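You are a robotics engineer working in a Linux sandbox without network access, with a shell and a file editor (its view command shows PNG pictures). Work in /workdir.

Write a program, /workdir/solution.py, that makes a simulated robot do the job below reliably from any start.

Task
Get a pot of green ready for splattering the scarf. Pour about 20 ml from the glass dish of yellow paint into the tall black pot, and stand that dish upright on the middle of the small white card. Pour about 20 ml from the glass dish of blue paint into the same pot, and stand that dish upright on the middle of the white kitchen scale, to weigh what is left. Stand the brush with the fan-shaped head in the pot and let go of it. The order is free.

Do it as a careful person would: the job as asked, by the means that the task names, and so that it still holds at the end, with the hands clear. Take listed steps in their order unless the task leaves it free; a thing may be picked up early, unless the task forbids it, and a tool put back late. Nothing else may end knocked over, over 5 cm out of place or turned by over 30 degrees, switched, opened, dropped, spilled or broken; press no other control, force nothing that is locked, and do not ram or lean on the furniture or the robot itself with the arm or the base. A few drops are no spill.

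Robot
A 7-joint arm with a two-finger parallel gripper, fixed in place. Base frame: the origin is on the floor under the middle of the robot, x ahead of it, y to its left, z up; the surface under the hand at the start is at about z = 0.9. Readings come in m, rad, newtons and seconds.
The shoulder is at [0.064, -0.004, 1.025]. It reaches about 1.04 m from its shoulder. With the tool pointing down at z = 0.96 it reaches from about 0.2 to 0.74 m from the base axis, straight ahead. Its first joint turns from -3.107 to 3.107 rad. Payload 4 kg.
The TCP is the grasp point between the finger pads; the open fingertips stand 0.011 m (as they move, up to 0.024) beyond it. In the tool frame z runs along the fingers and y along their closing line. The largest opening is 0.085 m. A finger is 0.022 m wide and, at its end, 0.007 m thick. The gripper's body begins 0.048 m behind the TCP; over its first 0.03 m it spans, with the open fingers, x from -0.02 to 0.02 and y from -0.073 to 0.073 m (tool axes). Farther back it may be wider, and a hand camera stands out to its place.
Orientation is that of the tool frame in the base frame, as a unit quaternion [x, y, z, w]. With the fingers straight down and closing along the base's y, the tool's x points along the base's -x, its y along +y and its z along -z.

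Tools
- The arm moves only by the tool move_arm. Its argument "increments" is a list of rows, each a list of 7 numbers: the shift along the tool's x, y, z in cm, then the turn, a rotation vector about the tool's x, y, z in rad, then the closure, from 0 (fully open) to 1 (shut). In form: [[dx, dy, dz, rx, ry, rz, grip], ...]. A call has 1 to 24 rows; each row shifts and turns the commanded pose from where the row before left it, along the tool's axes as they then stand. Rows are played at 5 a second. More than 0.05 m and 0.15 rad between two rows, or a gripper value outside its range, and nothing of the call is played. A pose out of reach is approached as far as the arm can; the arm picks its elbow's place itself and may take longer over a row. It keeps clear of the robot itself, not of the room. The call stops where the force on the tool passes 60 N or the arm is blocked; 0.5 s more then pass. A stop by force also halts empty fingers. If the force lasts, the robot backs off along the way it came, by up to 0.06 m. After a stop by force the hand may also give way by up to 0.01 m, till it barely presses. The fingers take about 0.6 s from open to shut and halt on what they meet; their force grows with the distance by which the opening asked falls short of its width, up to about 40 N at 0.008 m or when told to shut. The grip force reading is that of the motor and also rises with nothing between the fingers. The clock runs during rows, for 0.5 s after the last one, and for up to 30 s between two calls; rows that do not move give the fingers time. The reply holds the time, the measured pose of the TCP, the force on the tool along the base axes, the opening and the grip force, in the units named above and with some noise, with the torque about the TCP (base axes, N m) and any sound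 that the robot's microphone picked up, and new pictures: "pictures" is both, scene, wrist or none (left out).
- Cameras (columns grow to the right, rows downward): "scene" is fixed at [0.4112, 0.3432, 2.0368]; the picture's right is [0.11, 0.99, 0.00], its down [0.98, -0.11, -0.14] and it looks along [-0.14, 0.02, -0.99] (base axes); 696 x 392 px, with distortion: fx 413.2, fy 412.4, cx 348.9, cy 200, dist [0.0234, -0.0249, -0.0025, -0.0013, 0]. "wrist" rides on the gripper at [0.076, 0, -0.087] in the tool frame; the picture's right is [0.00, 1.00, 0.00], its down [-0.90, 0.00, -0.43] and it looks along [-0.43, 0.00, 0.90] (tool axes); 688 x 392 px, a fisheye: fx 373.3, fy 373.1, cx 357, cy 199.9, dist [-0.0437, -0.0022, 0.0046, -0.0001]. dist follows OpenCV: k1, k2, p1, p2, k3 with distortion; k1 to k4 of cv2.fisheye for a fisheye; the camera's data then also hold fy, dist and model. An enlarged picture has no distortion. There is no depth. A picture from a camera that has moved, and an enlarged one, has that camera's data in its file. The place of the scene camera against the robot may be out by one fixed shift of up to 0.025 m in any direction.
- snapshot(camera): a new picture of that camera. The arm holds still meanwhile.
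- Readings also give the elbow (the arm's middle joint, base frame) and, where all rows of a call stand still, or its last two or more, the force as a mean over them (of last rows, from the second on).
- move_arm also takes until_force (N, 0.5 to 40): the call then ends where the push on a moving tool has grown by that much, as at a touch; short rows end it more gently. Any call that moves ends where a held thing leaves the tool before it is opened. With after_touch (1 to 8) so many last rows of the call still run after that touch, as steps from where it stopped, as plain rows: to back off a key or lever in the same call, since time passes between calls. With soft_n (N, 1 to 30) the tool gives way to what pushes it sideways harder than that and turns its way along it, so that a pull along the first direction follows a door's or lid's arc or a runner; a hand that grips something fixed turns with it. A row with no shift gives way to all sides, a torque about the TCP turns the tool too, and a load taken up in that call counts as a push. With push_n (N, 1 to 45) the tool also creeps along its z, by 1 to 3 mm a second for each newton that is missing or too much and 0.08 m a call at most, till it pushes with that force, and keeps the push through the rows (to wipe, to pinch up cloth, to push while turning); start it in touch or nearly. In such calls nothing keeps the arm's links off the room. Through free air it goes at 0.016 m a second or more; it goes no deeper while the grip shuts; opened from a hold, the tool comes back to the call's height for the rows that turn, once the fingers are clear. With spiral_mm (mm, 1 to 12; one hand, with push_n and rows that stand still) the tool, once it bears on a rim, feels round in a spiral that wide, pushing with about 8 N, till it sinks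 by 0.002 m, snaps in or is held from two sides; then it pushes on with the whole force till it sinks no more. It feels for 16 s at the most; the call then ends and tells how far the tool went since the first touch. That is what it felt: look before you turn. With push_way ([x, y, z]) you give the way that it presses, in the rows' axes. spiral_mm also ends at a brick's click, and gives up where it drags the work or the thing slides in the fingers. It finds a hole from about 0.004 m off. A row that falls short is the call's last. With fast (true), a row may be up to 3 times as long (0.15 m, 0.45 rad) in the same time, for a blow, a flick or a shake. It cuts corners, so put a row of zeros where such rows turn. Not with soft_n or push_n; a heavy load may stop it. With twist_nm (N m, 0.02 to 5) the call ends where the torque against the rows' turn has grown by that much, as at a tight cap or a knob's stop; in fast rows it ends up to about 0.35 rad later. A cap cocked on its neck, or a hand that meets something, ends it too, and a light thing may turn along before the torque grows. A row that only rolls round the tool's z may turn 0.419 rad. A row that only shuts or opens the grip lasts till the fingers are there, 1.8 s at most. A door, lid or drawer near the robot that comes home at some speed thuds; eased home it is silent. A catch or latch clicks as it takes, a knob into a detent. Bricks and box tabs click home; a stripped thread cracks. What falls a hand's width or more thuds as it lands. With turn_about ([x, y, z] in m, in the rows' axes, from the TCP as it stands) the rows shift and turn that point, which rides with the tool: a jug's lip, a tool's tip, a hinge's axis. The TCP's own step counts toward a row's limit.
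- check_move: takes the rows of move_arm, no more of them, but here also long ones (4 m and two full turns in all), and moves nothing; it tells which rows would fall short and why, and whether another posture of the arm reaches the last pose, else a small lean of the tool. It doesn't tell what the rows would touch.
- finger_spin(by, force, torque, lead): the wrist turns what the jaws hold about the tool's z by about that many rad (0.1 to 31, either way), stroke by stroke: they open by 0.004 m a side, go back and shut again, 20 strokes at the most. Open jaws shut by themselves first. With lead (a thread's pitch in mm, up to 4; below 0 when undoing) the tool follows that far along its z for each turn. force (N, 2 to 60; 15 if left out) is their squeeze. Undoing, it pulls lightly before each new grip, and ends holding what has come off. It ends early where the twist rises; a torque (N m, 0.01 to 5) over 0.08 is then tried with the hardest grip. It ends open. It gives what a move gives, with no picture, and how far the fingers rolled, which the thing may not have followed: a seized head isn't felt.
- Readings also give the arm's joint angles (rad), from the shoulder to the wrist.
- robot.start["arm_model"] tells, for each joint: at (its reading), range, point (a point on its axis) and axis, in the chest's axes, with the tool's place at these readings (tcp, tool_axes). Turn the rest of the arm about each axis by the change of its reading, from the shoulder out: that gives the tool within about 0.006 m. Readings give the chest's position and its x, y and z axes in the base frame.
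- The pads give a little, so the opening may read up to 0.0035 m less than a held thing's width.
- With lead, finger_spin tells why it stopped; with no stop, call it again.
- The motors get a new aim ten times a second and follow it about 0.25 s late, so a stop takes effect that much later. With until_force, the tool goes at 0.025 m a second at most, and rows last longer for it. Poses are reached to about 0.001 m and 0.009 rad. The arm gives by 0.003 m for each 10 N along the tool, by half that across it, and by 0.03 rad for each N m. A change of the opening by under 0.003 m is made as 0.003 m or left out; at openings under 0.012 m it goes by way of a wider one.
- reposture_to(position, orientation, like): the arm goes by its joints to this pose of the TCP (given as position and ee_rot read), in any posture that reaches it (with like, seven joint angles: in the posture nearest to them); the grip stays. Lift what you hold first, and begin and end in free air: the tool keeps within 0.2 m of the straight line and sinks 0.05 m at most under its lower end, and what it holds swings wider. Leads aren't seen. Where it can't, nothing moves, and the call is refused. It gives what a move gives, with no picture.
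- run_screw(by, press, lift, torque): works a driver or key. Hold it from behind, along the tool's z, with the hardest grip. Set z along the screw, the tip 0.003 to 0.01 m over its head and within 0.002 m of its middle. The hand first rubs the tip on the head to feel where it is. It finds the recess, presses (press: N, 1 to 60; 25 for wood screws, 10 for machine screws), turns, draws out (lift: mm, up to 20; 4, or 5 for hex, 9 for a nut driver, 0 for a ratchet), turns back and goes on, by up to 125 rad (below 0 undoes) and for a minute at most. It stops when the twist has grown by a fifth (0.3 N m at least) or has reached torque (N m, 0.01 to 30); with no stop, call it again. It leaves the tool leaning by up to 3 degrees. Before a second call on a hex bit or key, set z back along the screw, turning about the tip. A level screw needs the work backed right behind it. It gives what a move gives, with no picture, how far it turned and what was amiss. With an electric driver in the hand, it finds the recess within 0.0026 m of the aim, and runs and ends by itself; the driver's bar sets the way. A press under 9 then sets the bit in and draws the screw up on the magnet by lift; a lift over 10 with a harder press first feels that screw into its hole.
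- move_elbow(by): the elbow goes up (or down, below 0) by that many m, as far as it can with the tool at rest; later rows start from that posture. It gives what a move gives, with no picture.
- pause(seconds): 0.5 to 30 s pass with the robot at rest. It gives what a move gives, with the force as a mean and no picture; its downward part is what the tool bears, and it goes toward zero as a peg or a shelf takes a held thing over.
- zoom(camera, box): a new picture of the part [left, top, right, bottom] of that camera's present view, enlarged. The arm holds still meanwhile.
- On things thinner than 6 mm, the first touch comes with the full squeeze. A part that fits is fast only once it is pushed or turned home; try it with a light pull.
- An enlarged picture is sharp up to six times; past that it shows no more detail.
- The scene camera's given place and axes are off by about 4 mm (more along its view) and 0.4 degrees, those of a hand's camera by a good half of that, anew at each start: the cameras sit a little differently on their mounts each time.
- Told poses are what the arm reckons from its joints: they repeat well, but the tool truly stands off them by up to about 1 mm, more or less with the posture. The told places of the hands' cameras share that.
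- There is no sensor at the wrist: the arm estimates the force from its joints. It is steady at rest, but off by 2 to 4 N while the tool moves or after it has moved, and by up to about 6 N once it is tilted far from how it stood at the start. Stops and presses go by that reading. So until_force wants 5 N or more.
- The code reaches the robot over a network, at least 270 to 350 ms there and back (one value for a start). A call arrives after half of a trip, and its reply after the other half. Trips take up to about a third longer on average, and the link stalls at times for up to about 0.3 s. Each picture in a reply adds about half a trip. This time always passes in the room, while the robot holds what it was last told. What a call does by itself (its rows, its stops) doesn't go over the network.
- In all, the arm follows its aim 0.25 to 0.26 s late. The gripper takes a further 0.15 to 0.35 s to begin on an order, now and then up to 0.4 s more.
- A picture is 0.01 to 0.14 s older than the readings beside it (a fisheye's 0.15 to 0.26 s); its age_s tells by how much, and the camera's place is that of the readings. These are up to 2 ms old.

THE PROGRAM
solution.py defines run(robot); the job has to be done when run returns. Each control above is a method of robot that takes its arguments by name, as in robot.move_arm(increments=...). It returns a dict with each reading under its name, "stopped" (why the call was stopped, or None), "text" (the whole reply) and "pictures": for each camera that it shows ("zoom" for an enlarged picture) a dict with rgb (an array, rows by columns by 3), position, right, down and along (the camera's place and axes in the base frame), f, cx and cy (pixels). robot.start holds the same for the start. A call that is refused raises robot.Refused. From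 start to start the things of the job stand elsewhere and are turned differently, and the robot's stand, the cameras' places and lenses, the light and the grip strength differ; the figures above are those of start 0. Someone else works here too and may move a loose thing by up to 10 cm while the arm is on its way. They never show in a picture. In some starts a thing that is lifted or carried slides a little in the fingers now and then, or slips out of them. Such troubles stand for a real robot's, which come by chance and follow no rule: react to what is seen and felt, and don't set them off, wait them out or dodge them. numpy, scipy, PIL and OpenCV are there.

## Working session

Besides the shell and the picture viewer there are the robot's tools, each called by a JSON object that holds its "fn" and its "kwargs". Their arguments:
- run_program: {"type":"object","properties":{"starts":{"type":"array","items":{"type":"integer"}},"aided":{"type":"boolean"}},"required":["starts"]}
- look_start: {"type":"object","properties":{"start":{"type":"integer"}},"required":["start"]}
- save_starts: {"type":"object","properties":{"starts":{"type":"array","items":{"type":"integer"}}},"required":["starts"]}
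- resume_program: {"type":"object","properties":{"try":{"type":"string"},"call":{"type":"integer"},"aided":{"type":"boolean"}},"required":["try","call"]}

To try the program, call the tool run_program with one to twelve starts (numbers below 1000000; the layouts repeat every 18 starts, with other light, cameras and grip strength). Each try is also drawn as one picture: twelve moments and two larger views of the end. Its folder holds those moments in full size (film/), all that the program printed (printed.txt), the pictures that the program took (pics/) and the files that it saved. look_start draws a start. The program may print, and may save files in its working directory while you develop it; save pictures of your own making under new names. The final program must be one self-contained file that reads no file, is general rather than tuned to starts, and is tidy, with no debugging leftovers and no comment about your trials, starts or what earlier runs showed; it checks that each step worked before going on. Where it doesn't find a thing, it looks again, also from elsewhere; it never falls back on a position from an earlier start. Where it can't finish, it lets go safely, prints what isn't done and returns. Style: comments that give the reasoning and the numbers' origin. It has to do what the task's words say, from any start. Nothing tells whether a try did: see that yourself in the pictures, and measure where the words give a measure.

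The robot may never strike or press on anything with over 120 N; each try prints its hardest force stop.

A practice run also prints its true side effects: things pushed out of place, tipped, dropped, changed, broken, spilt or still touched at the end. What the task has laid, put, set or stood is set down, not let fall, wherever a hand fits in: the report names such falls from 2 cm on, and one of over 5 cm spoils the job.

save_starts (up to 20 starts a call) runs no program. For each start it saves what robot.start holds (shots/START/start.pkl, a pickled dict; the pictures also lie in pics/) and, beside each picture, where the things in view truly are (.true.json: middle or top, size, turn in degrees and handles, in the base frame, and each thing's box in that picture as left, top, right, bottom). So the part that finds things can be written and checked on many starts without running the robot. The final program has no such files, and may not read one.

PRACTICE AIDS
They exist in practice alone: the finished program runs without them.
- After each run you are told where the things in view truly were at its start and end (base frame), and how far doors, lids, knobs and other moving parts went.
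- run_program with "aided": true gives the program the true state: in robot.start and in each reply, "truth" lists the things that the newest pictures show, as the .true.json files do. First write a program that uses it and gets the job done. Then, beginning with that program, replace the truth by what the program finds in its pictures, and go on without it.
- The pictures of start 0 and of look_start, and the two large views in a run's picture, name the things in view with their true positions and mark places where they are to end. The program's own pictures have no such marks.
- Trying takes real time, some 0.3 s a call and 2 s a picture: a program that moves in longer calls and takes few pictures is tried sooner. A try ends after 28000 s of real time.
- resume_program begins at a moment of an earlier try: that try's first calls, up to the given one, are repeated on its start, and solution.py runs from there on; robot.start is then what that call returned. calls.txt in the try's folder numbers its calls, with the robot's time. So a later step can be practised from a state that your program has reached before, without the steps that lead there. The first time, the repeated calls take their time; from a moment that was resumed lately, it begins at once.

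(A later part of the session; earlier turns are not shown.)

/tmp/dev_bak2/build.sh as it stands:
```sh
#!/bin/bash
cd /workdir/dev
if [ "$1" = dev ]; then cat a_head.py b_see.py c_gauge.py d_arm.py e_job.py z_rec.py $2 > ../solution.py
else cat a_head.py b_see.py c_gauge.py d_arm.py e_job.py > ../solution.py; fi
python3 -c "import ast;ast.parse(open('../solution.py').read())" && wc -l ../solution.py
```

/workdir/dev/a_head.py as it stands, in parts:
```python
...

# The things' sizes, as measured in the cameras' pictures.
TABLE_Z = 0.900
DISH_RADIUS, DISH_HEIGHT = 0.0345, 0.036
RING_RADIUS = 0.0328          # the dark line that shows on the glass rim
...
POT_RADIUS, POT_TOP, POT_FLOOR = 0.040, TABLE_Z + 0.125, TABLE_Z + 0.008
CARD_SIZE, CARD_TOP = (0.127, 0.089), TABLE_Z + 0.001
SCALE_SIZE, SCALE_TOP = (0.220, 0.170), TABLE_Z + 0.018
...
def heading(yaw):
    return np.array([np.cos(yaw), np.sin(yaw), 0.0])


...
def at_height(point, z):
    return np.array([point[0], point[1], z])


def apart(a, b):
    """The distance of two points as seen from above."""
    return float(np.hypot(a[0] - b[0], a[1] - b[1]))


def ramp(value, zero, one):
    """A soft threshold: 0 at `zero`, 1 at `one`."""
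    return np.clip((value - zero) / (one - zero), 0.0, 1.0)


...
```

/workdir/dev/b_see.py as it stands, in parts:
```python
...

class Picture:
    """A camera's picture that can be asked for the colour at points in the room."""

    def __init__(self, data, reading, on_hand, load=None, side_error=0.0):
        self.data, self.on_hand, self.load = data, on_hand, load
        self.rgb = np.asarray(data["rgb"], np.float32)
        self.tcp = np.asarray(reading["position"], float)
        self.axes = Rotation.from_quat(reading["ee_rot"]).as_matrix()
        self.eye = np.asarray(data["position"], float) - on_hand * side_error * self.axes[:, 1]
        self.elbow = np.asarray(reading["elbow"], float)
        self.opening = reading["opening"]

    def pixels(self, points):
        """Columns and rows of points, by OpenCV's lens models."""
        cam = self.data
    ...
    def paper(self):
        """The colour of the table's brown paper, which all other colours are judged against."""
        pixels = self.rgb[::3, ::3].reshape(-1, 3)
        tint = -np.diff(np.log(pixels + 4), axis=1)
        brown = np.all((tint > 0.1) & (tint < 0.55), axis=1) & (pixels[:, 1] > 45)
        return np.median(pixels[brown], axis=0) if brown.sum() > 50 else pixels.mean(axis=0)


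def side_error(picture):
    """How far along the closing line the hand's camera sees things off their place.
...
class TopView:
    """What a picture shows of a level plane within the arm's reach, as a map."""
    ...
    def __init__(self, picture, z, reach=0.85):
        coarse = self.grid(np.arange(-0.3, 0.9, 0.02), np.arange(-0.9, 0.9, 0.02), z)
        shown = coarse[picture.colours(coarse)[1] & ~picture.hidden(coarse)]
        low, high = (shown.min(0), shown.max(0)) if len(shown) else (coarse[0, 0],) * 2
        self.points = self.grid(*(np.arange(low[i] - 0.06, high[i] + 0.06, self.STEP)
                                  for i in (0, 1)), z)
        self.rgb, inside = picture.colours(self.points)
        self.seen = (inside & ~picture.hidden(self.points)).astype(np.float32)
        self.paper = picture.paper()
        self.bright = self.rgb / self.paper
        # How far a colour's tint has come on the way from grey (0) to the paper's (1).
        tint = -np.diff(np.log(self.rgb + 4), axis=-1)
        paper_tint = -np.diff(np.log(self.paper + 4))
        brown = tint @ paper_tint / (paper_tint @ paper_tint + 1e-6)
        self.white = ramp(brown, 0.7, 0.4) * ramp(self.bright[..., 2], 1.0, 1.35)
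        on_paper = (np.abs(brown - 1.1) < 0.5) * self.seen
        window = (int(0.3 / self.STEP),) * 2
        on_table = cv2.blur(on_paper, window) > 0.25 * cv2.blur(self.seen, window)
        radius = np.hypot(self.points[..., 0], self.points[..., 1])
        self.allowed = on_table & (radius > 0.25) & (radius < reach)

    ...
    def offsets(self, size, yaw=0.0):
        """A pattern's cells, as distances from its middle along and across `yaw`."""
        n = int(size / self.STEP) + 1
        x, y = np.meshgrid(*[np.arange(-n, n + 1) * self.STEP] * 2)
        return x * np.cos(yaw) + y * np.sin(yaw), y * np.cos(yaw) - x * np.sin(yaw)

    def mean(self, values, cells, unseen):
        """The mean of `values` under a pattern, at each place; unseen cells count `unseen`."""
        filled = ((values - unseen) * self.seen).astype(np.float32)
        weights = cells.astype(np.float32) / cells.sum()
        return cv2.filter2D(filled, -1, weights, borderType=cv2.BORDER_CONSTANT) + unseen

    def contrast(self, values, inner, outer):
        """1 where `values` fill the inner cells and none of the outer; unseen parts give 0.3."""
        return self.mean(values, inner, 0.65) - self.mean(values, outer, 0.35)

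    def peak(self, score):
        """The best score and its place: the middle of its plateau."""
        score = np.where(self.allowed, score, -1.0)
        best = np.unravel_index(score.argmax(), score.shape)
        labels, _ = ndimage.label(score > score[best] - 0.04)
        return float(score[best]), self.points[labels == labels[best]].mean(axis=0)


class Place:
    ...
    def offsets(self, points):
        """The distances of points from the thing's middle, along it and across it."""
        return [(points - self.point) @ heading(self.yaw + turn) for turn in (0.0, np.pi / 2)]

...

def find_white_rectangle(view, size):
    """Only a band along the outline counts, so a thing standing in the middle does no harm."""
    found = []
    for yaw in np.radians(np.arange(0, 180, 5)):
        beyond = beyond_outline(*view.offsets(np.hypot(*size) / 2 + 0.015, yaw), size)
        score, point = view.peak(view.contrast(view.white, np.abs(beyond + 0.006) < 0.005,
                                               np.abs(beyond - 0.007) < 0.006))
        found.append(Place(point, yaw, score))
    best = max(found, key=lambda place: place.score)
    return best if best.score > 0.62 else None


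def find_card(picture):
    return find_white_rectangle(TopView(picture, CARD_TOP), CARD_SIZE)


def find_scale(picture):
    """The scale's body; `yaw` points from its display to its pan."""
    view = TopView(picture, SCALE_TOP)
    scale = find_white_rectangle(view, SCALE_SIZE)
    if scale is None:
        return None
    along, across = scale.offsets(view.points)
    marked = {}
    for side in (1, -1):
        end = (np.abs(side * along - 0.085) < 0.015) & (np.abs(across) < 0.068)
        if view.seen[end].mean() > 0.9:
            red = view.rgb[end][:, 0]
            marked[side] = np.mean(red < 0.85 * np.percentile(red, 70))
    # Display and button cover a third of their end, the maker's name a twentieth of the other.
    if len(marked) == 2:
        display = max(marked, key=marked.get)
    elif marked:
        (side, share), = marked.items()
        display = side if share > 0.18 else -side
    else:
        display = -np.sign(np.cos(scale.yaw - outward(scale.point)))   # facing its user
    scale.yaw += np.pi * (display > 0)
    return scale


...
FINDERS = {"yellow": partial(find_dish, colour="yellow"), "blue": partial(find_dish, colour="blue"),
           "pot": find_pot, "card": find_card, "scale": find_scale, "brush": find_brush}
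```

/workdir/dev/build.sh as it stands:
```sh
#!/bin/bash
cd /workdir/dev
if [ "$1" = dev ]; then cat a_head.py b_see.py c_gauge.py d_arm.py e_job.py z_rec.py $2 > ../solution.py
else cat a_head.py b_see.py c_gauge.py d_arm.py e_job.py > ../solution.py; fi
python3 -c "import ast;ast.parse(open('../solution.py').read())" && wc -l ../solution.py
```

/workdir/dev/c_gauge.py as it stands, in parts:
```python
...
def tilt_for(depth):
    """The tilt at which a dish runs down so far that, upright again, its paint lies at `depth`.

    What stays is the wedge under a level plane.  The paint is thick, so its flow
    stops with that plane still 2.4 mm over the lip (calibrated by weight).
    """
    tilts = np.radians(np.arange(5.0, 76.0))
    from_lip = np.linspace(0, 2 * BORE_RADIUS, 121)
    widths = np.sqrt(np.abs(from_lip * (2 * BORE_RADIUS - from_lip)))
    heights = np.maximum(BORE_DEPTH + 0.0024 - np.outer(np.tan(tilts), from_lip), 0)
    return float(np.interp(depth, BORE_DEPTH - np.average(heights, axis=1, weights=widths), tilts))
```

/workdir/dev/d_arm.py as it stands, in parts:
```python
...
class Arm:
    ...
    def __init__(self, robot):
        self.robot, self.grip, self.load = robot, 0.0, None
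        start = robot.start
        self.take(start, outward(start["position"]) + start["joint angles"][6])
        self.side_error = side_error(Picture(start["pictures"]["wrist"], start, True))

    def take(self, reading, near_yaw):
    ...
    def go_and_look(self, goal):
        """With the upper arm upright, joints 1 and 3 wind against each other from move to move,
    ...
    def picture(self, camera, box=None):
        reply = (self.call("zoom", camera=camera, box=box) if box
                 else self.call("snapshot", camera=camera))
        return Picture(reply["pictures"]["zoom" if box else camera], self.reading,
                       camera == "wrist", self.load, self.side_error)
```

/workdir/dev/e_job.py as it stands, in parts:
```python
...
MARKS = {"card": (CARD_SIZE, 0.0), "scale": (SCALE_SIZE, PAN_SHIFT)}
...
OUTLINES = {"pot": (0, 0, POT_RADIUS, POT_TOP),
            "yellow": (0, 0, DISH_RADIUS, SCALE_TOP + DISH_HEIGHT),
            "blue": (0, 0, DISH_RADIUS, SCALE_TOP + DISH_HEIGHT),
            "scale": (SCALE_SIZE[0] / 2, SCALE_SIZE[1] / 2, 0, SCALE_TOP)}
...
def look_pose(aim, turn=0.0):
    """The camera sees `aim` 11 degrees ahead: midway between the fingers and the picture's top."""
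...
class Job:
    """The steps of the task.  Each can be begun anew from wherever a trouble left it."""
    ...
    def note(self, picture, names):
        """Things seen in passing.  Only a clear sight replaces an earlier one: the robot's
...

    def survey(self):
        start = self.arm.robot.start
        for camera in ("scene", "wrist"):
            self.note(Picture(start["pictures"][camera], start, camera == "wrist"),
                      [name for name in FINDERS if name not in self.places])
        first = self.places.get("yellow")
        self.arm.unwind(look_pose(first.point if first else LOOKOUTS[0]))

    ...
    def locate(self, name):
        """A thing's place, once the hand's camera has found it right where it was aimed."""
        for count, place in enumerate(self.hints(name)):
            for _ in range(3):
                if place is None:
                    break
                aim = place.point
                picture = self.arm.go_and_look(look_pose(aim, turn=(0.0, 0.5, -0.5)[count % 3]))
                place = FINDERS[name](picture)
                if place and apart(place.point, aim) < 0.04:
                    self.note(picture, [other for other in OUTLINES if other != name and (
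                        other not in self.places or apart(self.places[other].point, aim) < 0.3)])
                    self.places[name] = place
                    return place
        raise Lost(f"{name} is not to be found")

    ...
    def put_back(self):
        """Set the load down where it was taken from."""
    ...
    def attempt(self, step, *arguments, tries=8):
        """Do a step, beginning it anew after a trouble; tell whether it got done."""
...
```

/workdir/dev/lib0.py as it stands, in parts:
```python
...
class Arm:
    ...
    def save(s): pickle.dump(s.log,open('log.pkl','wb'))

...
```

View /workdir/m.png

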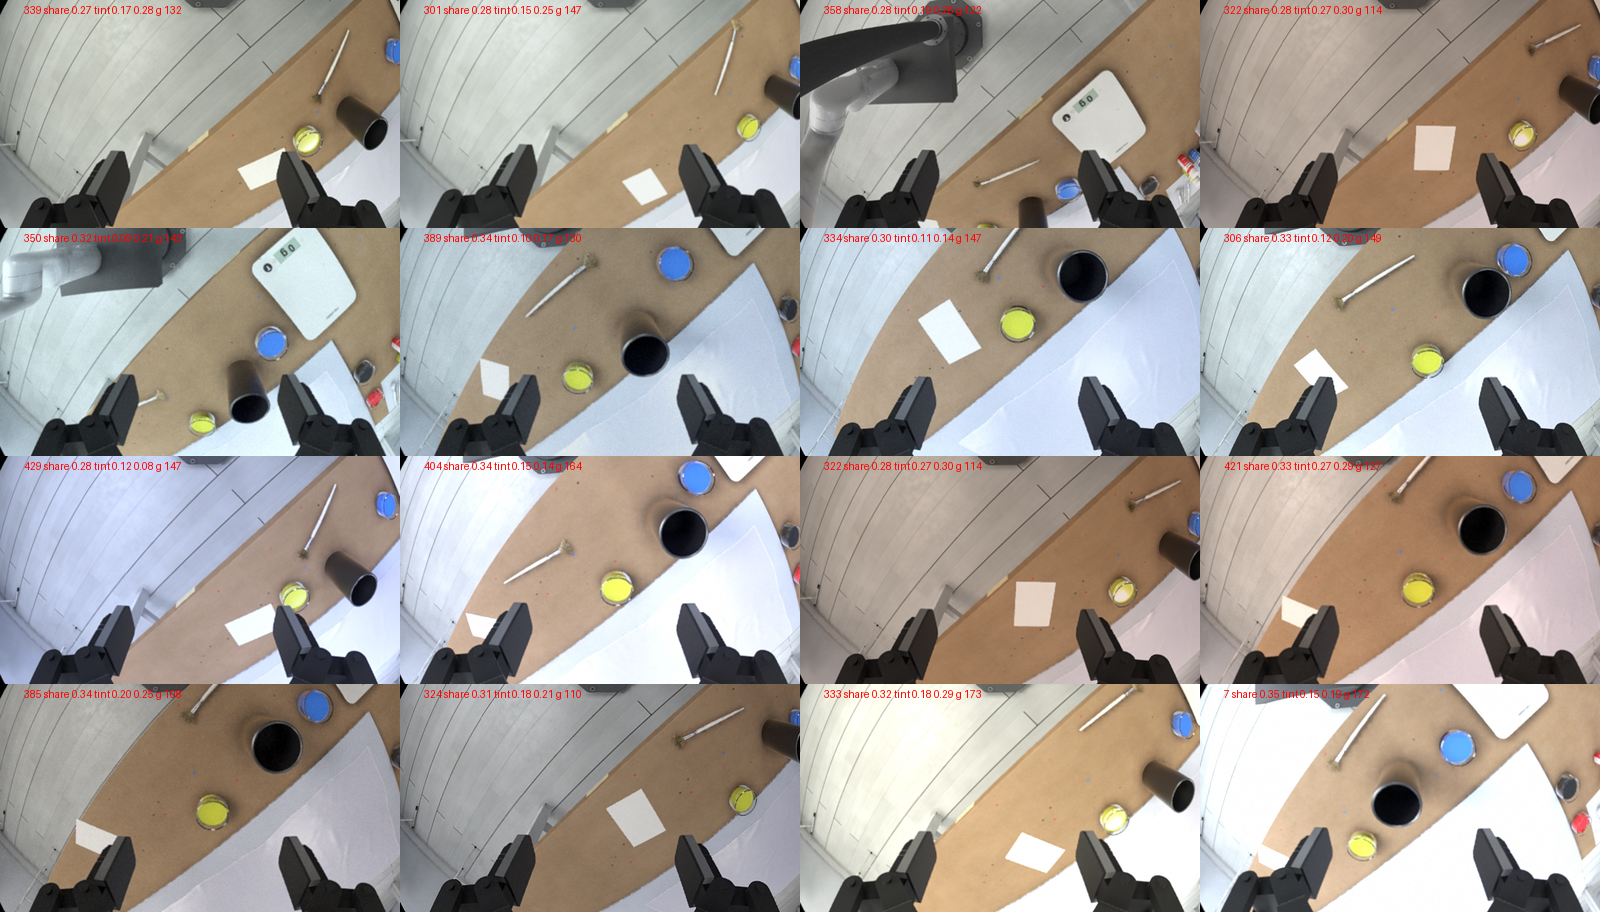

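```bash
cd /workdir; cp solution.py dev/final_v1.py; cd dev; python3 - <<'E'
def sub(f,a,b):
    s=open(f).read(); assert s.count(a)==1,(f,a); open(f,'w').write(s.replace(a,b))
sub('b_see.py','''class Picture:
    """A camera's picture that can be asked for the colour at points in the room."""

    def __init__(self, data, reading, on_hand, load=None, side_error=0.0):
        self.data, self.on_hand, self.load = data, on_hand, load
        self.rgb = np.asarray(data["rgb"], np.float32)
''','''def tint_of(rgb):
    """Red over green and green over blue, as logarithms: the same in light and in shade."""
    return -np.diff(np.log(rgb + 4), axis=-1)


def white_balance(rgb):
    """Gains that undo a camera's colour cast, by giving the table's paper its true tint.

    Whatever the cast, the paper is the warmest large thing in a view of the table.
    No gain is below 1, so a white that was cut off at 255 stays white.
    """
    pixels = np.asarray(rgb, np.float32).reshape(-1, 3)
    pixels = pixels[pixels[:, 1] > 45]                      # the tint of dark pixels is noise
    tints = tint_of(pixels)
    tints = tints[np.abs(tints[:, 0] - tints[:, 1]) < 0.3]  # leaves out red and yellow paint
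    warmth = tints.sum(1)
    paper = np.percentile(warmth, 97)
    for _ in range(4):
        alike = np.abs(warmth - paper) < 0.15               # a third of the way to grey
        paper = np.median(warmth[alike])
    log_gains = np.cumsum([0.0, *(np.median(tints[alike], axis=0) - PAPER_TINT)])
    return np.exp(log_gains - log_gains.min()).astype(np.float32)


class Picture:
    """A camera's picture that can be asked for the colour at points in the room."""

    def __init__(self, data, reading, on_hand, gains=1.0, load=None, side_error=0.0):
        self.data, self.on_hand, self.load = data, on_hand, load
        self.rgb = np.minimum(np.asarray(data["rgb"], np.float32) * gains, 255)
''')
sub('b_see.py','''        tint = -np.diff(np.log(pixels + 4), axis=1)
''','''        tint = tint_of(pixels)
''')
sub('b_see.py','''        tint = -np.diff(np.log(self.rgb + 4), axis=-1)
        paper_tint = -np.diff(np.log(self.paper + 4))
        brown = tint @ paper_tint / (paper_tint @ paper_tint + 1e-6)
''','''        brown = tint_of(self.rgb) @ PAPER_TINT / (PAPER_TINT @ PAPER_TINT)
''')
sub('a_head.py','''# The things' sizes, as measured in the cameras' pictures.
TABLE_Z = 0.900
''','''# The things' sizes and looks, as measured in the cameras' pictures.
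TABLE_Z = 0.900
PAPER_TINT = np.array([0.18, 0.23])           # of the table's brown cover, in neutral light
''')
sub('d_arm.py','''        self.side_error = side_error(Picture(start["pictures"]["wrist"], start, True))
''','''        self.gains = {camera: white_balance(start["pictures"][camera]["rgb"])
                      for camera in ("scene", "wrist")}
        self.side_error = side_error(Picture(start["pictures"]["wrist"], start, True))
''')
sub('d_arm.py','''        return Picture(reply["pictures"]["zoom" if box else camera], self.reading,
                       camera == "wrist", self.load, self.side_error)
''','''        return self.develop(camera, reply["pictures"]["zoom" if box else camera])

    def develop(self, camera, data):
        return Picture(data, self.reading, camera == "wrist", self.gains[camera],
                       self.load, self.side_error)
''')
sub('e_job.py','''        start = self.arm.robot.start
        for camera in ("scene", "wrist"):
            self.note(Picture(start["pictures"][camera], start, camera == "wrist"),
''','''        for camera in ("scene", "wrist"):
            self.note(self.arm.develop(camera, self.arm.robot.start["pictures"][camera]),
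''')
sub('c_gauge.py','still 2.4 mm over','still 2.2 mm over')
sub('c_gauge.py','BORE_DEPTH + 0.0024','BORE_DEPTH + 0.0022')
E
./build.sh; cat > q3.py <<'E'
import sys,glob,pickle,json,numpy as np,importlib.util
from multiprocessing import Pool
sys.dont_write_bytecode=True
def load(p):
    sp=importlib.util.spec_from_file_location('m',p); m=importlib.util.module_from_spec(sp); sp.loader.exec_module(m); return m
OLD,NEW=load('/workdir/dev/final_v1.py'),load('/workdir/solution.py')
import cv2; cv2.setNumThreads(1)
N={'yellow':'yellow paint dish','blue':'blue paint dish','pot':'brush pot','card':'blank gift card','scale':'kitchen scale','brush':'fan brush'}
def one(d):
    st=pickle.load(open(d+'/start.pkl','rb')); out=[]
    T={}
    for cam in ('scene','wrist'):
        for t in json.load(open(d+'/pics/000_%s.true.json'%cam))['things']:
            T[t['name']]=t.get('centre') or t.get('top')
    if 'kitchen scale' not in T and 'kitchen scale pan' in T: T['kitchen scale']=T['kitchen scale pan']
    for cam in ('scene','wrist'):
        po=OLD.Picture(st['pictures'][cam],st,cam=='wrist')
        pn=NEW.Picture(st['pictures'][cam],st,cam=='wrist',NEW.white_balance(st['pictures'][cam]['rgb']))
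        for n in N:
            r=[]
            for M,p in ((OLD,po),(NEW,pn)):
                f=M.FINDERS[n](p)
                r+= [f.score, M.apart(f.point,T[N[n]]) if N[n] in T else -1] if f else [0,0]
            out.append((int(d.split('/')[-1]),cam,n,*r))
    return out
if __name__=='__main__':
    with Pool(2) as P: R=sum(P.map(one,sorted(glob.glob('/workdir/shots/*'))),[])
    pickle.dump(R,open('/workdir/dev/q3.pkl','wb'))
    for cam in ('scene','wrist'):
        for n in N:
            a=np.array([r[3:] for r in R if r[1]==cam and r[2]==n])
            f=lambda s,e:'found %3d wrong %2d score %.2f'%(((s>0)&(e<0.06)).sum(),((s>0)&(e>=0.06)).sum(),s[s>0].mean())
            print(cam,n.ljust(6),'old',f(a[:,0],a[:,1]),'| new',f(a[:,2],a[:,3]))
    for r in R:
        if (r[3]>0)!=(r[5]>0) or (r[4]>0.06)!=(r[6]>0.06): print(r[:3],np.round(r[3:],3))
E
timeout 570 python3 q3.py
```

```text
1163 ../solution.py
```

```bash
cd /workdir/dev; OMP_NUM_THREADS=1 OPENBLAS_NUM_THREADS=1 python3 q3.py > q3.txt 2>&1; cat q3.txt
```

```text
Still running in the background as job /tmp/bash_jobs.1000/f5e5a8fea511 (pid 7803).
```

```bash
cat /workdir/dev/q3.txt
```

```text
scene yellow old found 177 wrong  0 score 1.00 | new found 178 wrong  0 score 1.00
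scene blue   old found 172 wrong  0 score 0.99 | new found 173 wrong  0 score 0.99
scene pot    old found 177 wrong  1 score 0.97 | new found 178 wrong  1 score 0.97
scene card   old found 174 wrong  1 score 0.88 | new found 175 wrong  1 score 0.88
scene scale  old found 175 wrong  0 score 0.88 | new found 176 wrong  0 score 0.88
scene brush  old found 167 wrong  7 score 2.29 | new found 168 wrong  6 score 2.30
wrist yellow old found 109 wrong  0 score 0.90 | new found 109 wrong  0 score 0.90
wrist blue   old found 145 wrong  0 score 0.91 | new found 145 wrong  0 score 0.91
wrist pot    old found 130 wrong 19 score 0.72 | new found 130 wrong 19 score 0.72
wrist card   old found  84 wrong 14 score 0.80 | new found  84 wrong 14 score 0.80
wrist scale  old found  96 wrong  0 score 0.77 | new found  96 wrong  0 score 0.77
wrist brush  old found 139 wrong  0 score 2.23 | new found 139 wrong  0 score 2.23
(212, 'scene', 'yellow') [0.    0.    0.999 0.008]
(212, 'scene', 'blue') [0.    0.    1.    0.008]
(212, 'scene', 'pot') [0.    0.    0.981 0.008]
(212, 'scene', 'card') [0.    0.    0.899 0.01 ]
(212, 'scene', 'scale') [0.    0.    0.902 0.027]
(212, 'scene', 'brush') [0.858 0.595 2.178 0.012]
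```

```bash
cd /workdir/dev; cat > q4.py <<'E'
import pickle,numpy as np,sys
sys.dont_write_bytecode=True
sys.path.insert(0,'/workdir')
import solution as S
from PIL import Image, ImageDraw
R={r[:3]:r[5:] for r in pickle.load(open('q3.pkl','rb'))}
bad=[]
for s in sorted({k[0] for k in R}):
    for n in ('yellow','blue','pot','card','scale','brush'):
        a,b=R[s,'scene',n],R[s,'wrist',n]
        cam,f=('scene',a) if a[0]>0 else ('wrist',b)
        if f[0]==0: print(s,s%18,n,'none')
        elif f[1]>0.06 or f[1]<0: print(s,s%18,n,cam,'WRONG',np.round(f,2)); bad.append((s,n,cam))
fc=[(k[0],'card','wrist') for k,v in R.items() if k[1:]==('wrist','card') and v[1]>0.06]
print([(k[0],round(R[k[0],'wrist','card'][0],2)) for k in fc])
bad=[b for b in bad if b[1]!='brush']+[b for b in bad if b[1]=='brush'][:4]
bad=(bad+fc)[:12]
W=Image.new('RGB',(3*520,4*296))
for k,(s,n,cam) in enumerate(bad):
    st=pickle.load(open(f'/workdir/shots/{s}/start.pkl','rb')); d=st['pictures'][cam]
    p=S.Picture(d,st,cam=='wrist',S.white_balance(d['rgb'])); f=S.FINDERS[n](p); u,v=p.pixels(f.point)
    im=Image.fromarray(p.rgb.astype('uint8')); D=ImageDraw.Draw(im); D.ellipse([u-14,v-14,u+14,v+14],outline=(255,0,0),width=3)
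    im=im.resize((520,296),Image.LANCZOS); ImageDraw.Draw(im).text((24,4),f'{s} {n} {f.score:.2f} {f.point.round(2)}',fill=(255,0,0)); W.paste(im,(520*(k%3),296*(k//3)))
W.save('/workdir/m.png')
E
python3 q4.py
```

```text
347 5 brush scene WRONG [1.08 0.1 ]
356 14 scale none
369 9 scale none
375 15 brush none
395 17 card none
398 2 card scene WRONG [0.62 0.61]
405 9 brush scene WRONG [0.96 0.09]
421 7 brush scene WRONG [1.32 0.07]
438 6 pot scene WRONG [0.71 0.36]
440 8 brush scene WRONG [1.15 0.1 ]
443 11 brush scene WRONG [1.18 0.11]
449 17 brush scene WRONG [1.42 0.06]
455 5 scale none
[(319, 0.66), (335, 0.65), (344, 0.64), (355, 0.64), (369, 0.63), (378, 0.62), (389, 0.63), (394, 0.67), (421, 0.63), (431, 0.62), (435, 0.62), (449, 0.63), (455, 0.64), (8, 0.63)]
```

View /workdir/m.png

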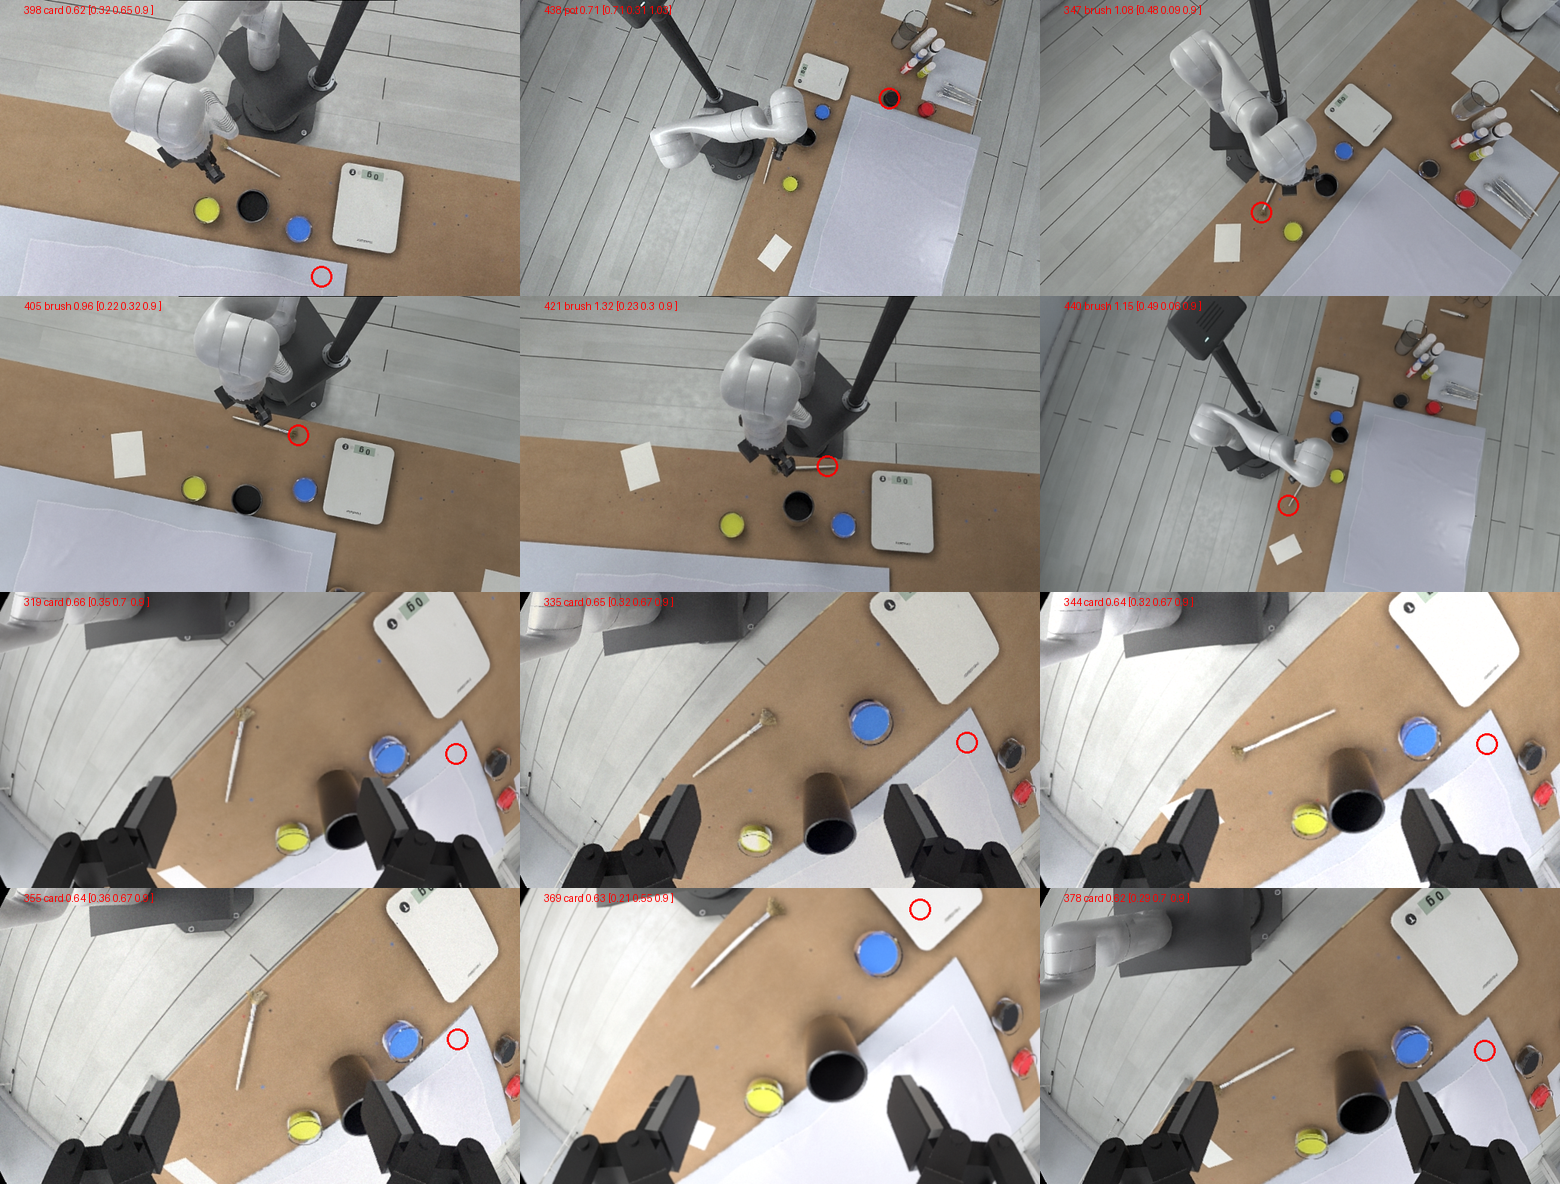

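```bash
cd /workdir/dev; cat > q5.py <<'E'
import sys,glob,pickle,numpy as np,re
sys.dont_write_bytecode=True
sys.path.insert(0,'/workdir')
import solution as S, cv2
from multiprocessing import Pool
cv2.setNumThreads(1)
def one(d):
    log=pickle.load(open(d+'/log.pkl','rb')); st=log[0]['rep']; g=S.white_balance(st['pictures']['wrist']['rgb'])
    out=[]; reading=st; nd=0
    for i,e in enumerate(log):
        if e['name'] in('move_arm','reposture_to','pause'): reading=e['rep']
        if e['name']=='snapshot' and e['kw']['camera']=='wrist' and 'locate' in e['at'] and 'hints' not in e['at']:
            at=e['at']; op=reading['opening']; load='dish' if .058<op<.073 else 'brush' if op<.012 else None
            p=S.Picture(e['rep']['pictures']['wrist'],reading,True,g,load)
            names=('card','scale') if 'middle_of' in at else ('yellow','blue') if 'pick_dish' in at else ('brush',) if 'pick_brush' in at else ('pot',)
            best=None
            for n in names:
                f=S.FINDERS[n](p)
                if f:
                    u,v=p.pixels(f.point); off=np.hypot(u-357,v-125)
                    if best is None or off<best[0]: best=(off,n,f.score)
            if best: out.append((best[1],load,'end' if 'stand_brush' in at and not load and 'pick' not in at else '',best[2],best[0],d.split('/')[-1],i))
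            else: out.append((names[0],load,'none',0,0,d.split('/')[-1],i))
    return out
if __name__=='__main__':
    ds=[d for d in sorted(glob.glob('/workdir/runs/01[6-9]_*')) if glob.glob(d+'/log.pkl')]
    with Pool(2) as P: R=sum(P.map(one,ds),[])
    for k in sorted({r[:3] for r in R},key=str):
        a=sorted([r for r in R if r[:3]==k],key=lambda r:r[3])
        print(k,len(a),'median %.2f'%a[len(a)//2][3],'lowest',[(round(r[3],2),int(r[4]),r[5],r[6]) for r in a[:4]])
E
OMP_NUM_THREADS=1 OPENBLAS_NUM_THREADS=1 timeout 570 python3 q5.py
```

```text
('blue', None, '') 33 median 1.00 lowest [(0.99, 41, '017_start723', 31), (0.99, 29, '017_start723', 107), (0.99, 32, '018_start122', 45), (0.99, 30, '018_start120', 45)]
('brush', None, '') 26 median 2.44 lowest [(np.float32(1.68), 81, '018_start120', 112), (np.float32(1.83), 90, '018_start125', 98), (np.float32(2.3), 40, '016_start1012', 99), (np.float32(2.33), 104, '018_start119', 96)]
('card', 'dish', '') 18 median 0.93 lowest [(0.81, 31, '018_start110', 29), (0.83, 40, '016_start25', 29), (0.88, 20, '018_start113', 43), (0.9, 22, '018_start117', 29)]
('card', None, '') 18 median 0.92 lowest [(0.78, 29, '018_start110', 42), (0.78, 31, '016_start25', 42), (0.88, 31, '018_start119', 42), (0.89, 32, '018_start114', 43)]
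('pot', 'brush', '') 18 median 0.66 lowest [(0.61, 36, '018_start122', 100), (0.63, 29, '018_start113', 112), (0.63, 34, '018_start121', 100), (0.64, 37, '018_start114', 100)]
('pot', 'dish', '') 48 median 0.96 lowest [(0.77, 30, '017_start28', 93), (0.78, 35, '017_start54018', 104), (0.85, 33, '017_start723', 119), (0.88, 30, '018_start110', 57)]
('pot', None, '') 9 median 0.66 lowest [(0.58, 310, '017_start54018', 88), (0.59, 309, '017_start54018', 190), (0.59, 309, '017_start54018', 30), (0.66, 349, '017_start723', 103)]
('pot', None, 'end') 18 median 0.88 lowest [(0.83, 32, '018_start122', 121), (0.84, 30, '016_start19', 157), (0.85, 31, '018_start121', 121), (0.85, 32, '016_start25', 121)]
('scale', 'dish', '') 33 median 0.75 lowest [(0.71, 33, '016_start25', 70), (0.73, 37, '017_start54018', 72), (0.73, 27, '018_start121', 69), (0.74, 35, '017_start54018', 14)]
('scale', None, '') 33 median 0.87 lowest [(0.84, 32, '016_start25', 83), (0.85, 30, '018_start121', 82), (0.86, 33, '019_start119', 41), (0.87, 34, '017_start54018', 27)]
('yellow', None, '') 29 median 1.00 lowest [(0.61, 350, '017_start54018', 145), (0.66, 346, '017_start54018', 136), (0.99, 32, '019_start123', 17), (1.0, 25, '018_start121', 3)]
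('yellow', None, 'none') 2 median 0.00 lowest [(0, 0, '017_start54018', 160), (0, 0, '017_start54018', 178)]
```

```bash
cd /workdir/dev; python3 - <<'E'
def sub(f,a,b):
    s=open(f).read(); assert s.count(a)==1,(f,a); open(f,'w').write(s.replace(a,b))
sub('b_see.py','def find_white_rectangle(view, size):','def find_white_rectangle(view, size, least):')
sub('b_see.py','return best if best.score > 0.62 else None','return best if best.score > least else None')
sub('b_see.py','''    return find_white_rectangle(TopView(picture, CARD_TOP), CARD_SIZE)
''','''    """A corner of the scarf shows two of the four sides, and so comes to about 0.65."""
    return find_white_rectangle(TopView(picture, CARD_TOP), CARD_SIZE, least=0.7)
''')
sub('b_see.py','find_white_rectangle(view, SCALE_SIZE)','find_white_rectangle(view, SCALE_SIZE, least=0.62)')
sub('e_job.py','''                    self.note(picture, [other for other in OUTLINES if other != name and (
                        other not in self.places or apart(self.places[other].point, aim) < 0.3)])
''','''                    self.note(picture, [other for other in OUTLINES
                                        if other != name and self.may_be_near(other, aim)])
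''')
sub('e_job.py','''    def survey(self):
''','''    def may_be_near(self, name, point):
        """A thing that was never seen clearly may be anywhere."""
        place = self.places.get(name)
        return place is None or place.score < 0.8 or apart(place.point, point) < 0.3

    def survey(self):
''')
E
cat > z_x7.py <<'E'

def _run(robot):
    job = Job(robot)
    job.survey()
    sc = job.places["scale"]
    def tries():
        for name, aim in (("pot", sc.point + 0.29 * heading(sc.yaw) - 0.06 * heading(sc.yaw + np.pi / 2)),
                          ("card", sc.point + 0.17 * heading(sc.yaw) - 0.15 * heading(sc.yaw + np.pi / 2)),
                          ("scale", sc.point + 0.2 * heading(sc.yaw) - 0.2 * heading(sc.yaw + np.pi / 2))):
            aim = at_height(aim, POT_TOP if name == "pot" else TABLE_Z)
            for turn in (0, 0, 0.5, -0.5):
                p = job.arm.go_and_look(look_pose(aim, turn))
                if name == "pot":
                    view = TopView(p, POT_TOP, reach=0.9)
                    view.allowed &= np.linalg.norm(view.points - aim, axis=-1) < 0.1
                    radius = np.hypot(*view.offsets(0.055))
                    dark = ramp(view.bright[..., ::2].mean(-1), 0.55, 0.35)
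                    s, pt = view.peak(view.contrast(dark, radius < 0.036, np.abs(radius - 0.046) < 0.005))
                else:
                    view = TopView(p, CARD_TOP if name == "card" else SCALE_TOP)
                    view.allowed &= np.linalg.norm(view.points - aim, axis=-1) < 0.12
                    f = find_white_rectangle(view, MARKS[name][0], -2); s, pt = f.score, f.point
                print(job.arm.load, name, turn, '%.2f' % s, pt.round(3), 'off %.3f' % apart(pt, aim))
                aim = pt
    tries()
    job.attempt(job.pick_dish, "yellow")
    tries()
    job.put_back()
E
./build.sh dev z_x7.py
```

```text
1233 ../solution.py
```

{"fn": "run_program", "kwargs": {"starts": [6,2], "aided": true}}

```text
start 6: the program ran to its end; ended at 143 s after 70 calls; force stops 0; side effects: none; picture: runs/032_start6/film.png
truly, at the start (base frame, m): yellow paint dish middle [0.451, -0.135, 0.918], turned -173.0 degrees; brush pot middle [0.449, 0.061, 0.962], turned 100.0 degrees; blank gift card middle [0.483, -0.428, 0.9], turned 72.0 degrees; blue paint dish middle [0.485, 0.212, 0.918], turned -44.0 degrees; kitchen scale pan top [0.448, 0.37, 0.918], turned -90.0 degrees; fan brush middle [0.336, -0.076, 0.904], turned 94.0 degrees; kitchen scale tare button middle [0.344, 0.315, 0.919], slid to -0.0 (shut 0.0, open 0.002); kitchen scale middle [0.43, 0.37, 0.909], turned -90.0 degrees
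truly, at the end (base frame, m): yellow paint dish middle [0.452, -0.136, 0.918], turned -173.0 degrees; brush pot middle [0.449, 0.061, 0.962], turned 100.0 degrees; blank gift card middle [0.483, -0.428, 0.9], turned 72.0 degrees; blue paint dish middle [0.485, 0.212, 0.918], turned -44.0 degrees; kitchen scale pan top [0.448, 0.37, 0.918], turned -90.0 degrees; fan brush middle [0.336, -0.076, 0.904], turned 94.0 degrees
truly, parts that move: kitchen scale tare button slides from 0 (shut) to 2 (open) mm: -0 at the start, -0 to -0 on the way, -0 at the end
None pot 0 0.36 [0.808 0.353 1.025] off 0.096
None pot 0 0.37 [0.815 0.372 1.025] off 0.020
None pot 0.5 0.38 [0.774 0.416 1.025] off 0.060
None pot -0.5 0.38 [0.799 0.367 1.025] off 0.054
None card 0 0.56 [0.631 0.273 0.901] off 0.056
None card 0 0.54 [0.65  0.291 0.901] off 0.027
None card 0.5 0.53 [0.65  0.291 0.901] off 0.000
None card -0.5 0.53 [0.631 0.273 0.901] off 0.027
None scale 0 0.54 [0.67  0.219 0.918] off 0.059
None scale 0 0.54 [0.671 0.22  0.918] off 0.002
None scale 0.5 0.49 [0.674 0.218 0.918] off 0.003
None scale -0.5 0.57 [0.696 0.246 0.918] off 0.036
  gauge t=70 pick_dish yellow rim [-0.3  0.  -2.3] lean 20.0 depth 14.4
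dish pot 0 0.40 [0.64  0.281 1.025] off 0.086
dish pot 0 0.40 [0.559 0.251 1.025] off 0.086
dish pot 0.5 0.41 [0.501 0.186 1.025] off 0.087
dish pot -0.5 0.40 [0.415 0.195 1.025] off 0.087
dish card 0 0.55 [0.631 0.273 0.901] off 0.056
dish card 0 0.53 [0.65  0.291 0.901] off 0.027
dish card 0.5 0.53 [0.65  0.291 0.901] off 0.000
dish card -0.5 0.53 [0.631 0.273 0.901] off 0.027
dish scale 0 0.54 [0.67  0.219 0.918] off 0.059
dish scale 0 0.47 [0.695 0.247 0.918] off 0.038
dish scale 0.5 0.43 [0.694 0.246 0.918] off 0.002
dish scale -0.5 0.28 [0.58  0.252 0.918] off 0.114

start 2: the program ran to its end; ended at 135 s after 70 calls; force stops 0; side effects: none; picture: runs/032_start2/film.png
truly, at the start (base frame, m): yellow paint dish middle [0.472, 0.321, 0.918], turned -87.0 degrees; brush pot middle [0.365, 0.386, 0.962], turned 132.0 degrees; blank gift card middle [0.487, 0.067, 0.9], turned -63.0 degrees; blue paint dish middle [0.3, 0.503, 0.918], turned 158.0 degrees; kitchen scale pan top [0.126, 0.578, 0.918], turned -45.0 degrees; fan brush middle [0.299, 0.274, 0.904], turned -65.0 degrees
truly, at the end (base frame, m): yellow paint dish middle [0.471, 0.323, 0.918], turned -79.0 degrees; brush pot middle [0.365, 0.386, 0.962], turned 132.0 degrees; blank gift card middle [0.487, 0.067, 0.9], turned -63.0 degrees; blue paint dish middle [0.3, 0.503, 0.918], turned 158.0 degrees; kitchen scale pan top [0.126, 0.578, 0.918], turned -45.0 degrees; fan brush middle [0.299, 0.274, 0.904], turned -65.0 degrees; kitchen scale tare button middle [0.091, 0.466, 0.919], slid to -0.0 (shut 0.0, open 0.002)
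truly, parts that move: kitchen scale tare button slides from 0 (shut) to 2 (open) mm: -0 at the start, -0 to -0 on the way, -0 at the end
None pot 0 0.43 [0.345 0.774 1.025] off 0.037
None pot 0 0.42 [0.337 0.778 1.025] off 0.008
None pot 0.5 0.43 [0.328 0.776 1.025] off 0.009
None pot -0.5 0.41 [0.337 0.773 1.025] off 0.009
None card 0 0.56 [0.319 0.667 0.901] off 0.077
None card 0 0.53 [0.319 0.641 0.901] off 0.026
None card 0.5 0.53 [0.319 0.639 0.901] off 0.002
None card -0.5 0.53 [0.321 0.641 0.901] off 0.002
None scale 0 0.55 [0.386 0.631 0.918] off 0.054
None scale 0 0.53 [0.386 0.634 0.918] off 0.002
None scale 0.5 0.36 [0.38  0.636 0.918] off 0.007
None scale -0.5 0.58 [0.386 0.669 0.918] off 0.033
  gauge t=66 pick_dish yellow rim [-0.6  0.  -2.2] lean 20.0 depth 14.4
dish pot 0 0.43 [0.345 0.775 1.025] off 0.038
dish pot 0 0.43 [0.336 0.778 1.025] off 0.009
dish pot 0.5 0.42 [0.328 0.776 1.025] off 0.009
dish pot -0.5 0.41 [0.336 0.773 1.025] off 0.009
dish card 0 0.56 [0.319 0.668 0.901] off 0.079
dish card 0 0.51 [0.32  0.669 0.901] off 0.001
dish card 0.5 0.53 [0.319 0.667 0.901] off 0.002
dish card -0.5 0.53 [0.321 0.641 0.901] off 0.026
dish scale 0 0.55 [0.386 0.631 0.918] off 0.054
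dish scale 0 0.48 [0.385 0.668 0.918] off 0.036
dish scale 0.5 0.35 [0.38  0.629 0.918] off 0.039
dish scale -0.5 0.40 [0.363 0.648 0.918] off 0.026
```

```bash
cd /workdir/dev; python3 - <<'E'
def sub(f,a,b):
    s=open(f).read(); assert s.count(a)==1,(f,a); open(f,'w').write(s.replace(a,b))
sub('b_see.py','def find_white_rectangle(view, size, least):','def find_white_rectangle(view, size):')
sub('b_see.py','    return best if best.score > least else None','''    # A corner of the scarf has two of the four sides, and so scores a little over a half.
    return best if best.score > 0.65 else None''')
sub('b_see.py','''    """A corner of the scarf shows two of the four sides, and so comes to about 0.65."""
    return find_white_rectangle(TopView(picture, CARD_TOP), CARD_SIZE, least=0.7)
''','''    return find_white_rectangle(TopView(picture, CARD_TOP), CARD_SIZE)
''')
sub('b_see.py','find_white_rectangle(view, SCALE_SIZE, least=0.62)','find_white_rectangle(view, SCALE_SIZE)')
E
./build.sh; cd ..; diff dev/final_v1.py solution.py; grep -n '.\{101,\}' solution.py; md5sum solution.py
```

```text
1169 ../solution.py
22c22
< # The things' sizes, as measured in the cameras' pictures.
---
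> # The things' sizes and looks, as measured in the cameras' pictures.
23a24
> PAPER_TINT = np.array([0.18, 0.23])           # of the table's brown cover, in neutral light
82a84,107
> def tint_of(rgb):
>     """Red over green and green over blue, as logarithms: the same in light and in shade."""
>     return -np.diff(np.log(rgb + 4), axis=-1)
> 
> 
> def white_balance(rgb):
>     """Gains that undo a camera's colour cast, by giving the table's paper its true tint.
> 
>     Whatever the cast, the paper is the warmest large thing in a view of the table.
>     No gain is below 1, so a white that was cut off at 255 stays white.
>     """
>     pixels = np.asarray(rgb, np.float32).reshape(-1, 3)
>     pixels = pixels[pixels[:, 1] > 45]                      # the tint of dark pixels is noise
>     tints = tint_of(pixels)
>     tints = tints[np.abs(tints[:, 0] - tints[:, 1]) < 0.3]  # leaves out red and yellow paint
>     warmth = tints.sum(1)
>     paper = np.percentile(warmth, 97)
>     for _ in range(4):
>         alike = np.abs(warmth - paper) < 0.15               # a third of the way to grey
>         paper = np.median(warmth[alike])
>     log_gains = np.cumsum([0.0, *(np.median(tints[alike], axis=0) - PAPER_TINT)])
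>     return np.exp(log_gains - log_gains.min()).astype(np.float32)
> 
> 
86c111
<     def __init__(self, data, reading, on_hand, load=None, side_error=0.0):
---
>     def __init__(self, data, reading, on_hand, gains=1.0, load=None, side_error=0.0):
88c113
<         self.rgb = np.asarray(data["rgb"], np.float32)
---
>         self.rgb = np.minimum(np.asarray(data["rgb"], np.float32) * gains, 255)
154c179
<         tint = -np.diff(np.log(pixels + 4), axis=1)
---
>         tint = tint_of(pixels)
196,198c221
<         tint = -np.diff(np.log(self.rgb + 4), axis=-1)
<         paper_tint = -np.diff(np.log(self.paper + 4))
<         brown = tint @ paper_tint / (paper_tint @ paper_tint + 1e-6)
---
>         brown = tint_of(self.rgb) @ PAPER_TINT / (PAPER_TINT @ PAPER_TINT)
281c304,305
<     return best if best.score > 0.62 else None
---
>     # A corner of the scarf has two of the four sides, and so scores a little over a half.
>     return best if best.score > 0.65 else None
497c521
<     stops with that plane still 2.4 mm over the lip (calibrated by weight).
---
>     stops with that plane still 2.2 mm over the lip (calibrated by weight).
502c526
<     heights = np.maximum(BORE_DEPTH + 0.0024 - np.outer(np.tan(tilts), from_lip), 0)
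---
>     heights = np.maximum(BORE_DEPTH + 0.0022 - np.outer(np.tan(tilts), from_lip), 0)
558a583,584
>         self.gains = {camera: white_balance(start["pictures"][camera]["rgb"])
>                       for camera in ("scene", "wrist")}
676,677c702,706
<         return Picture(reply["pictures"]["zoom" if box else camera], self.reading,
<                        camera == "wrist", self.load, self.side_error)
---
>         return self.develop(camera, reply["pictures"]["zoom" if box else camera])
> 
>     def develop(self, camera, data):
>         return Picture(data, self.reading, camera == "wrist", self.gains[camera],
>                        self.load, self.side_error)
756a786,790
>     def may_be_near(self, name, point):
>         """A thing that was never seen clearly may be anywhere."""
>         place = self.places.get(name)
>         return place is None or place.score < 0.8 or apart(place.point, point) < 0.3
> 
758d791
<         start = self.arm.robot.start
760c793
<             self.note(Picture(start["pictures"][camera], start, camera == "wrist"),
---
>             self.note(self.arm.develop(camera, self.arm.robot.start["pictures"][camera]),
783,784c816,817
<                     self.note(picture, [other for other in OUTLINES if other != name and (
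<                         other not in self.places or apart(self.places[other].point, aim) < 0.3)])
---
>                     self.note(picture, [other for other in OUTLINES
>                                         if other != name and self.may_be_near(other, aim)])
72be7b750f88c53083025f69f3af3c08  solution.py
```

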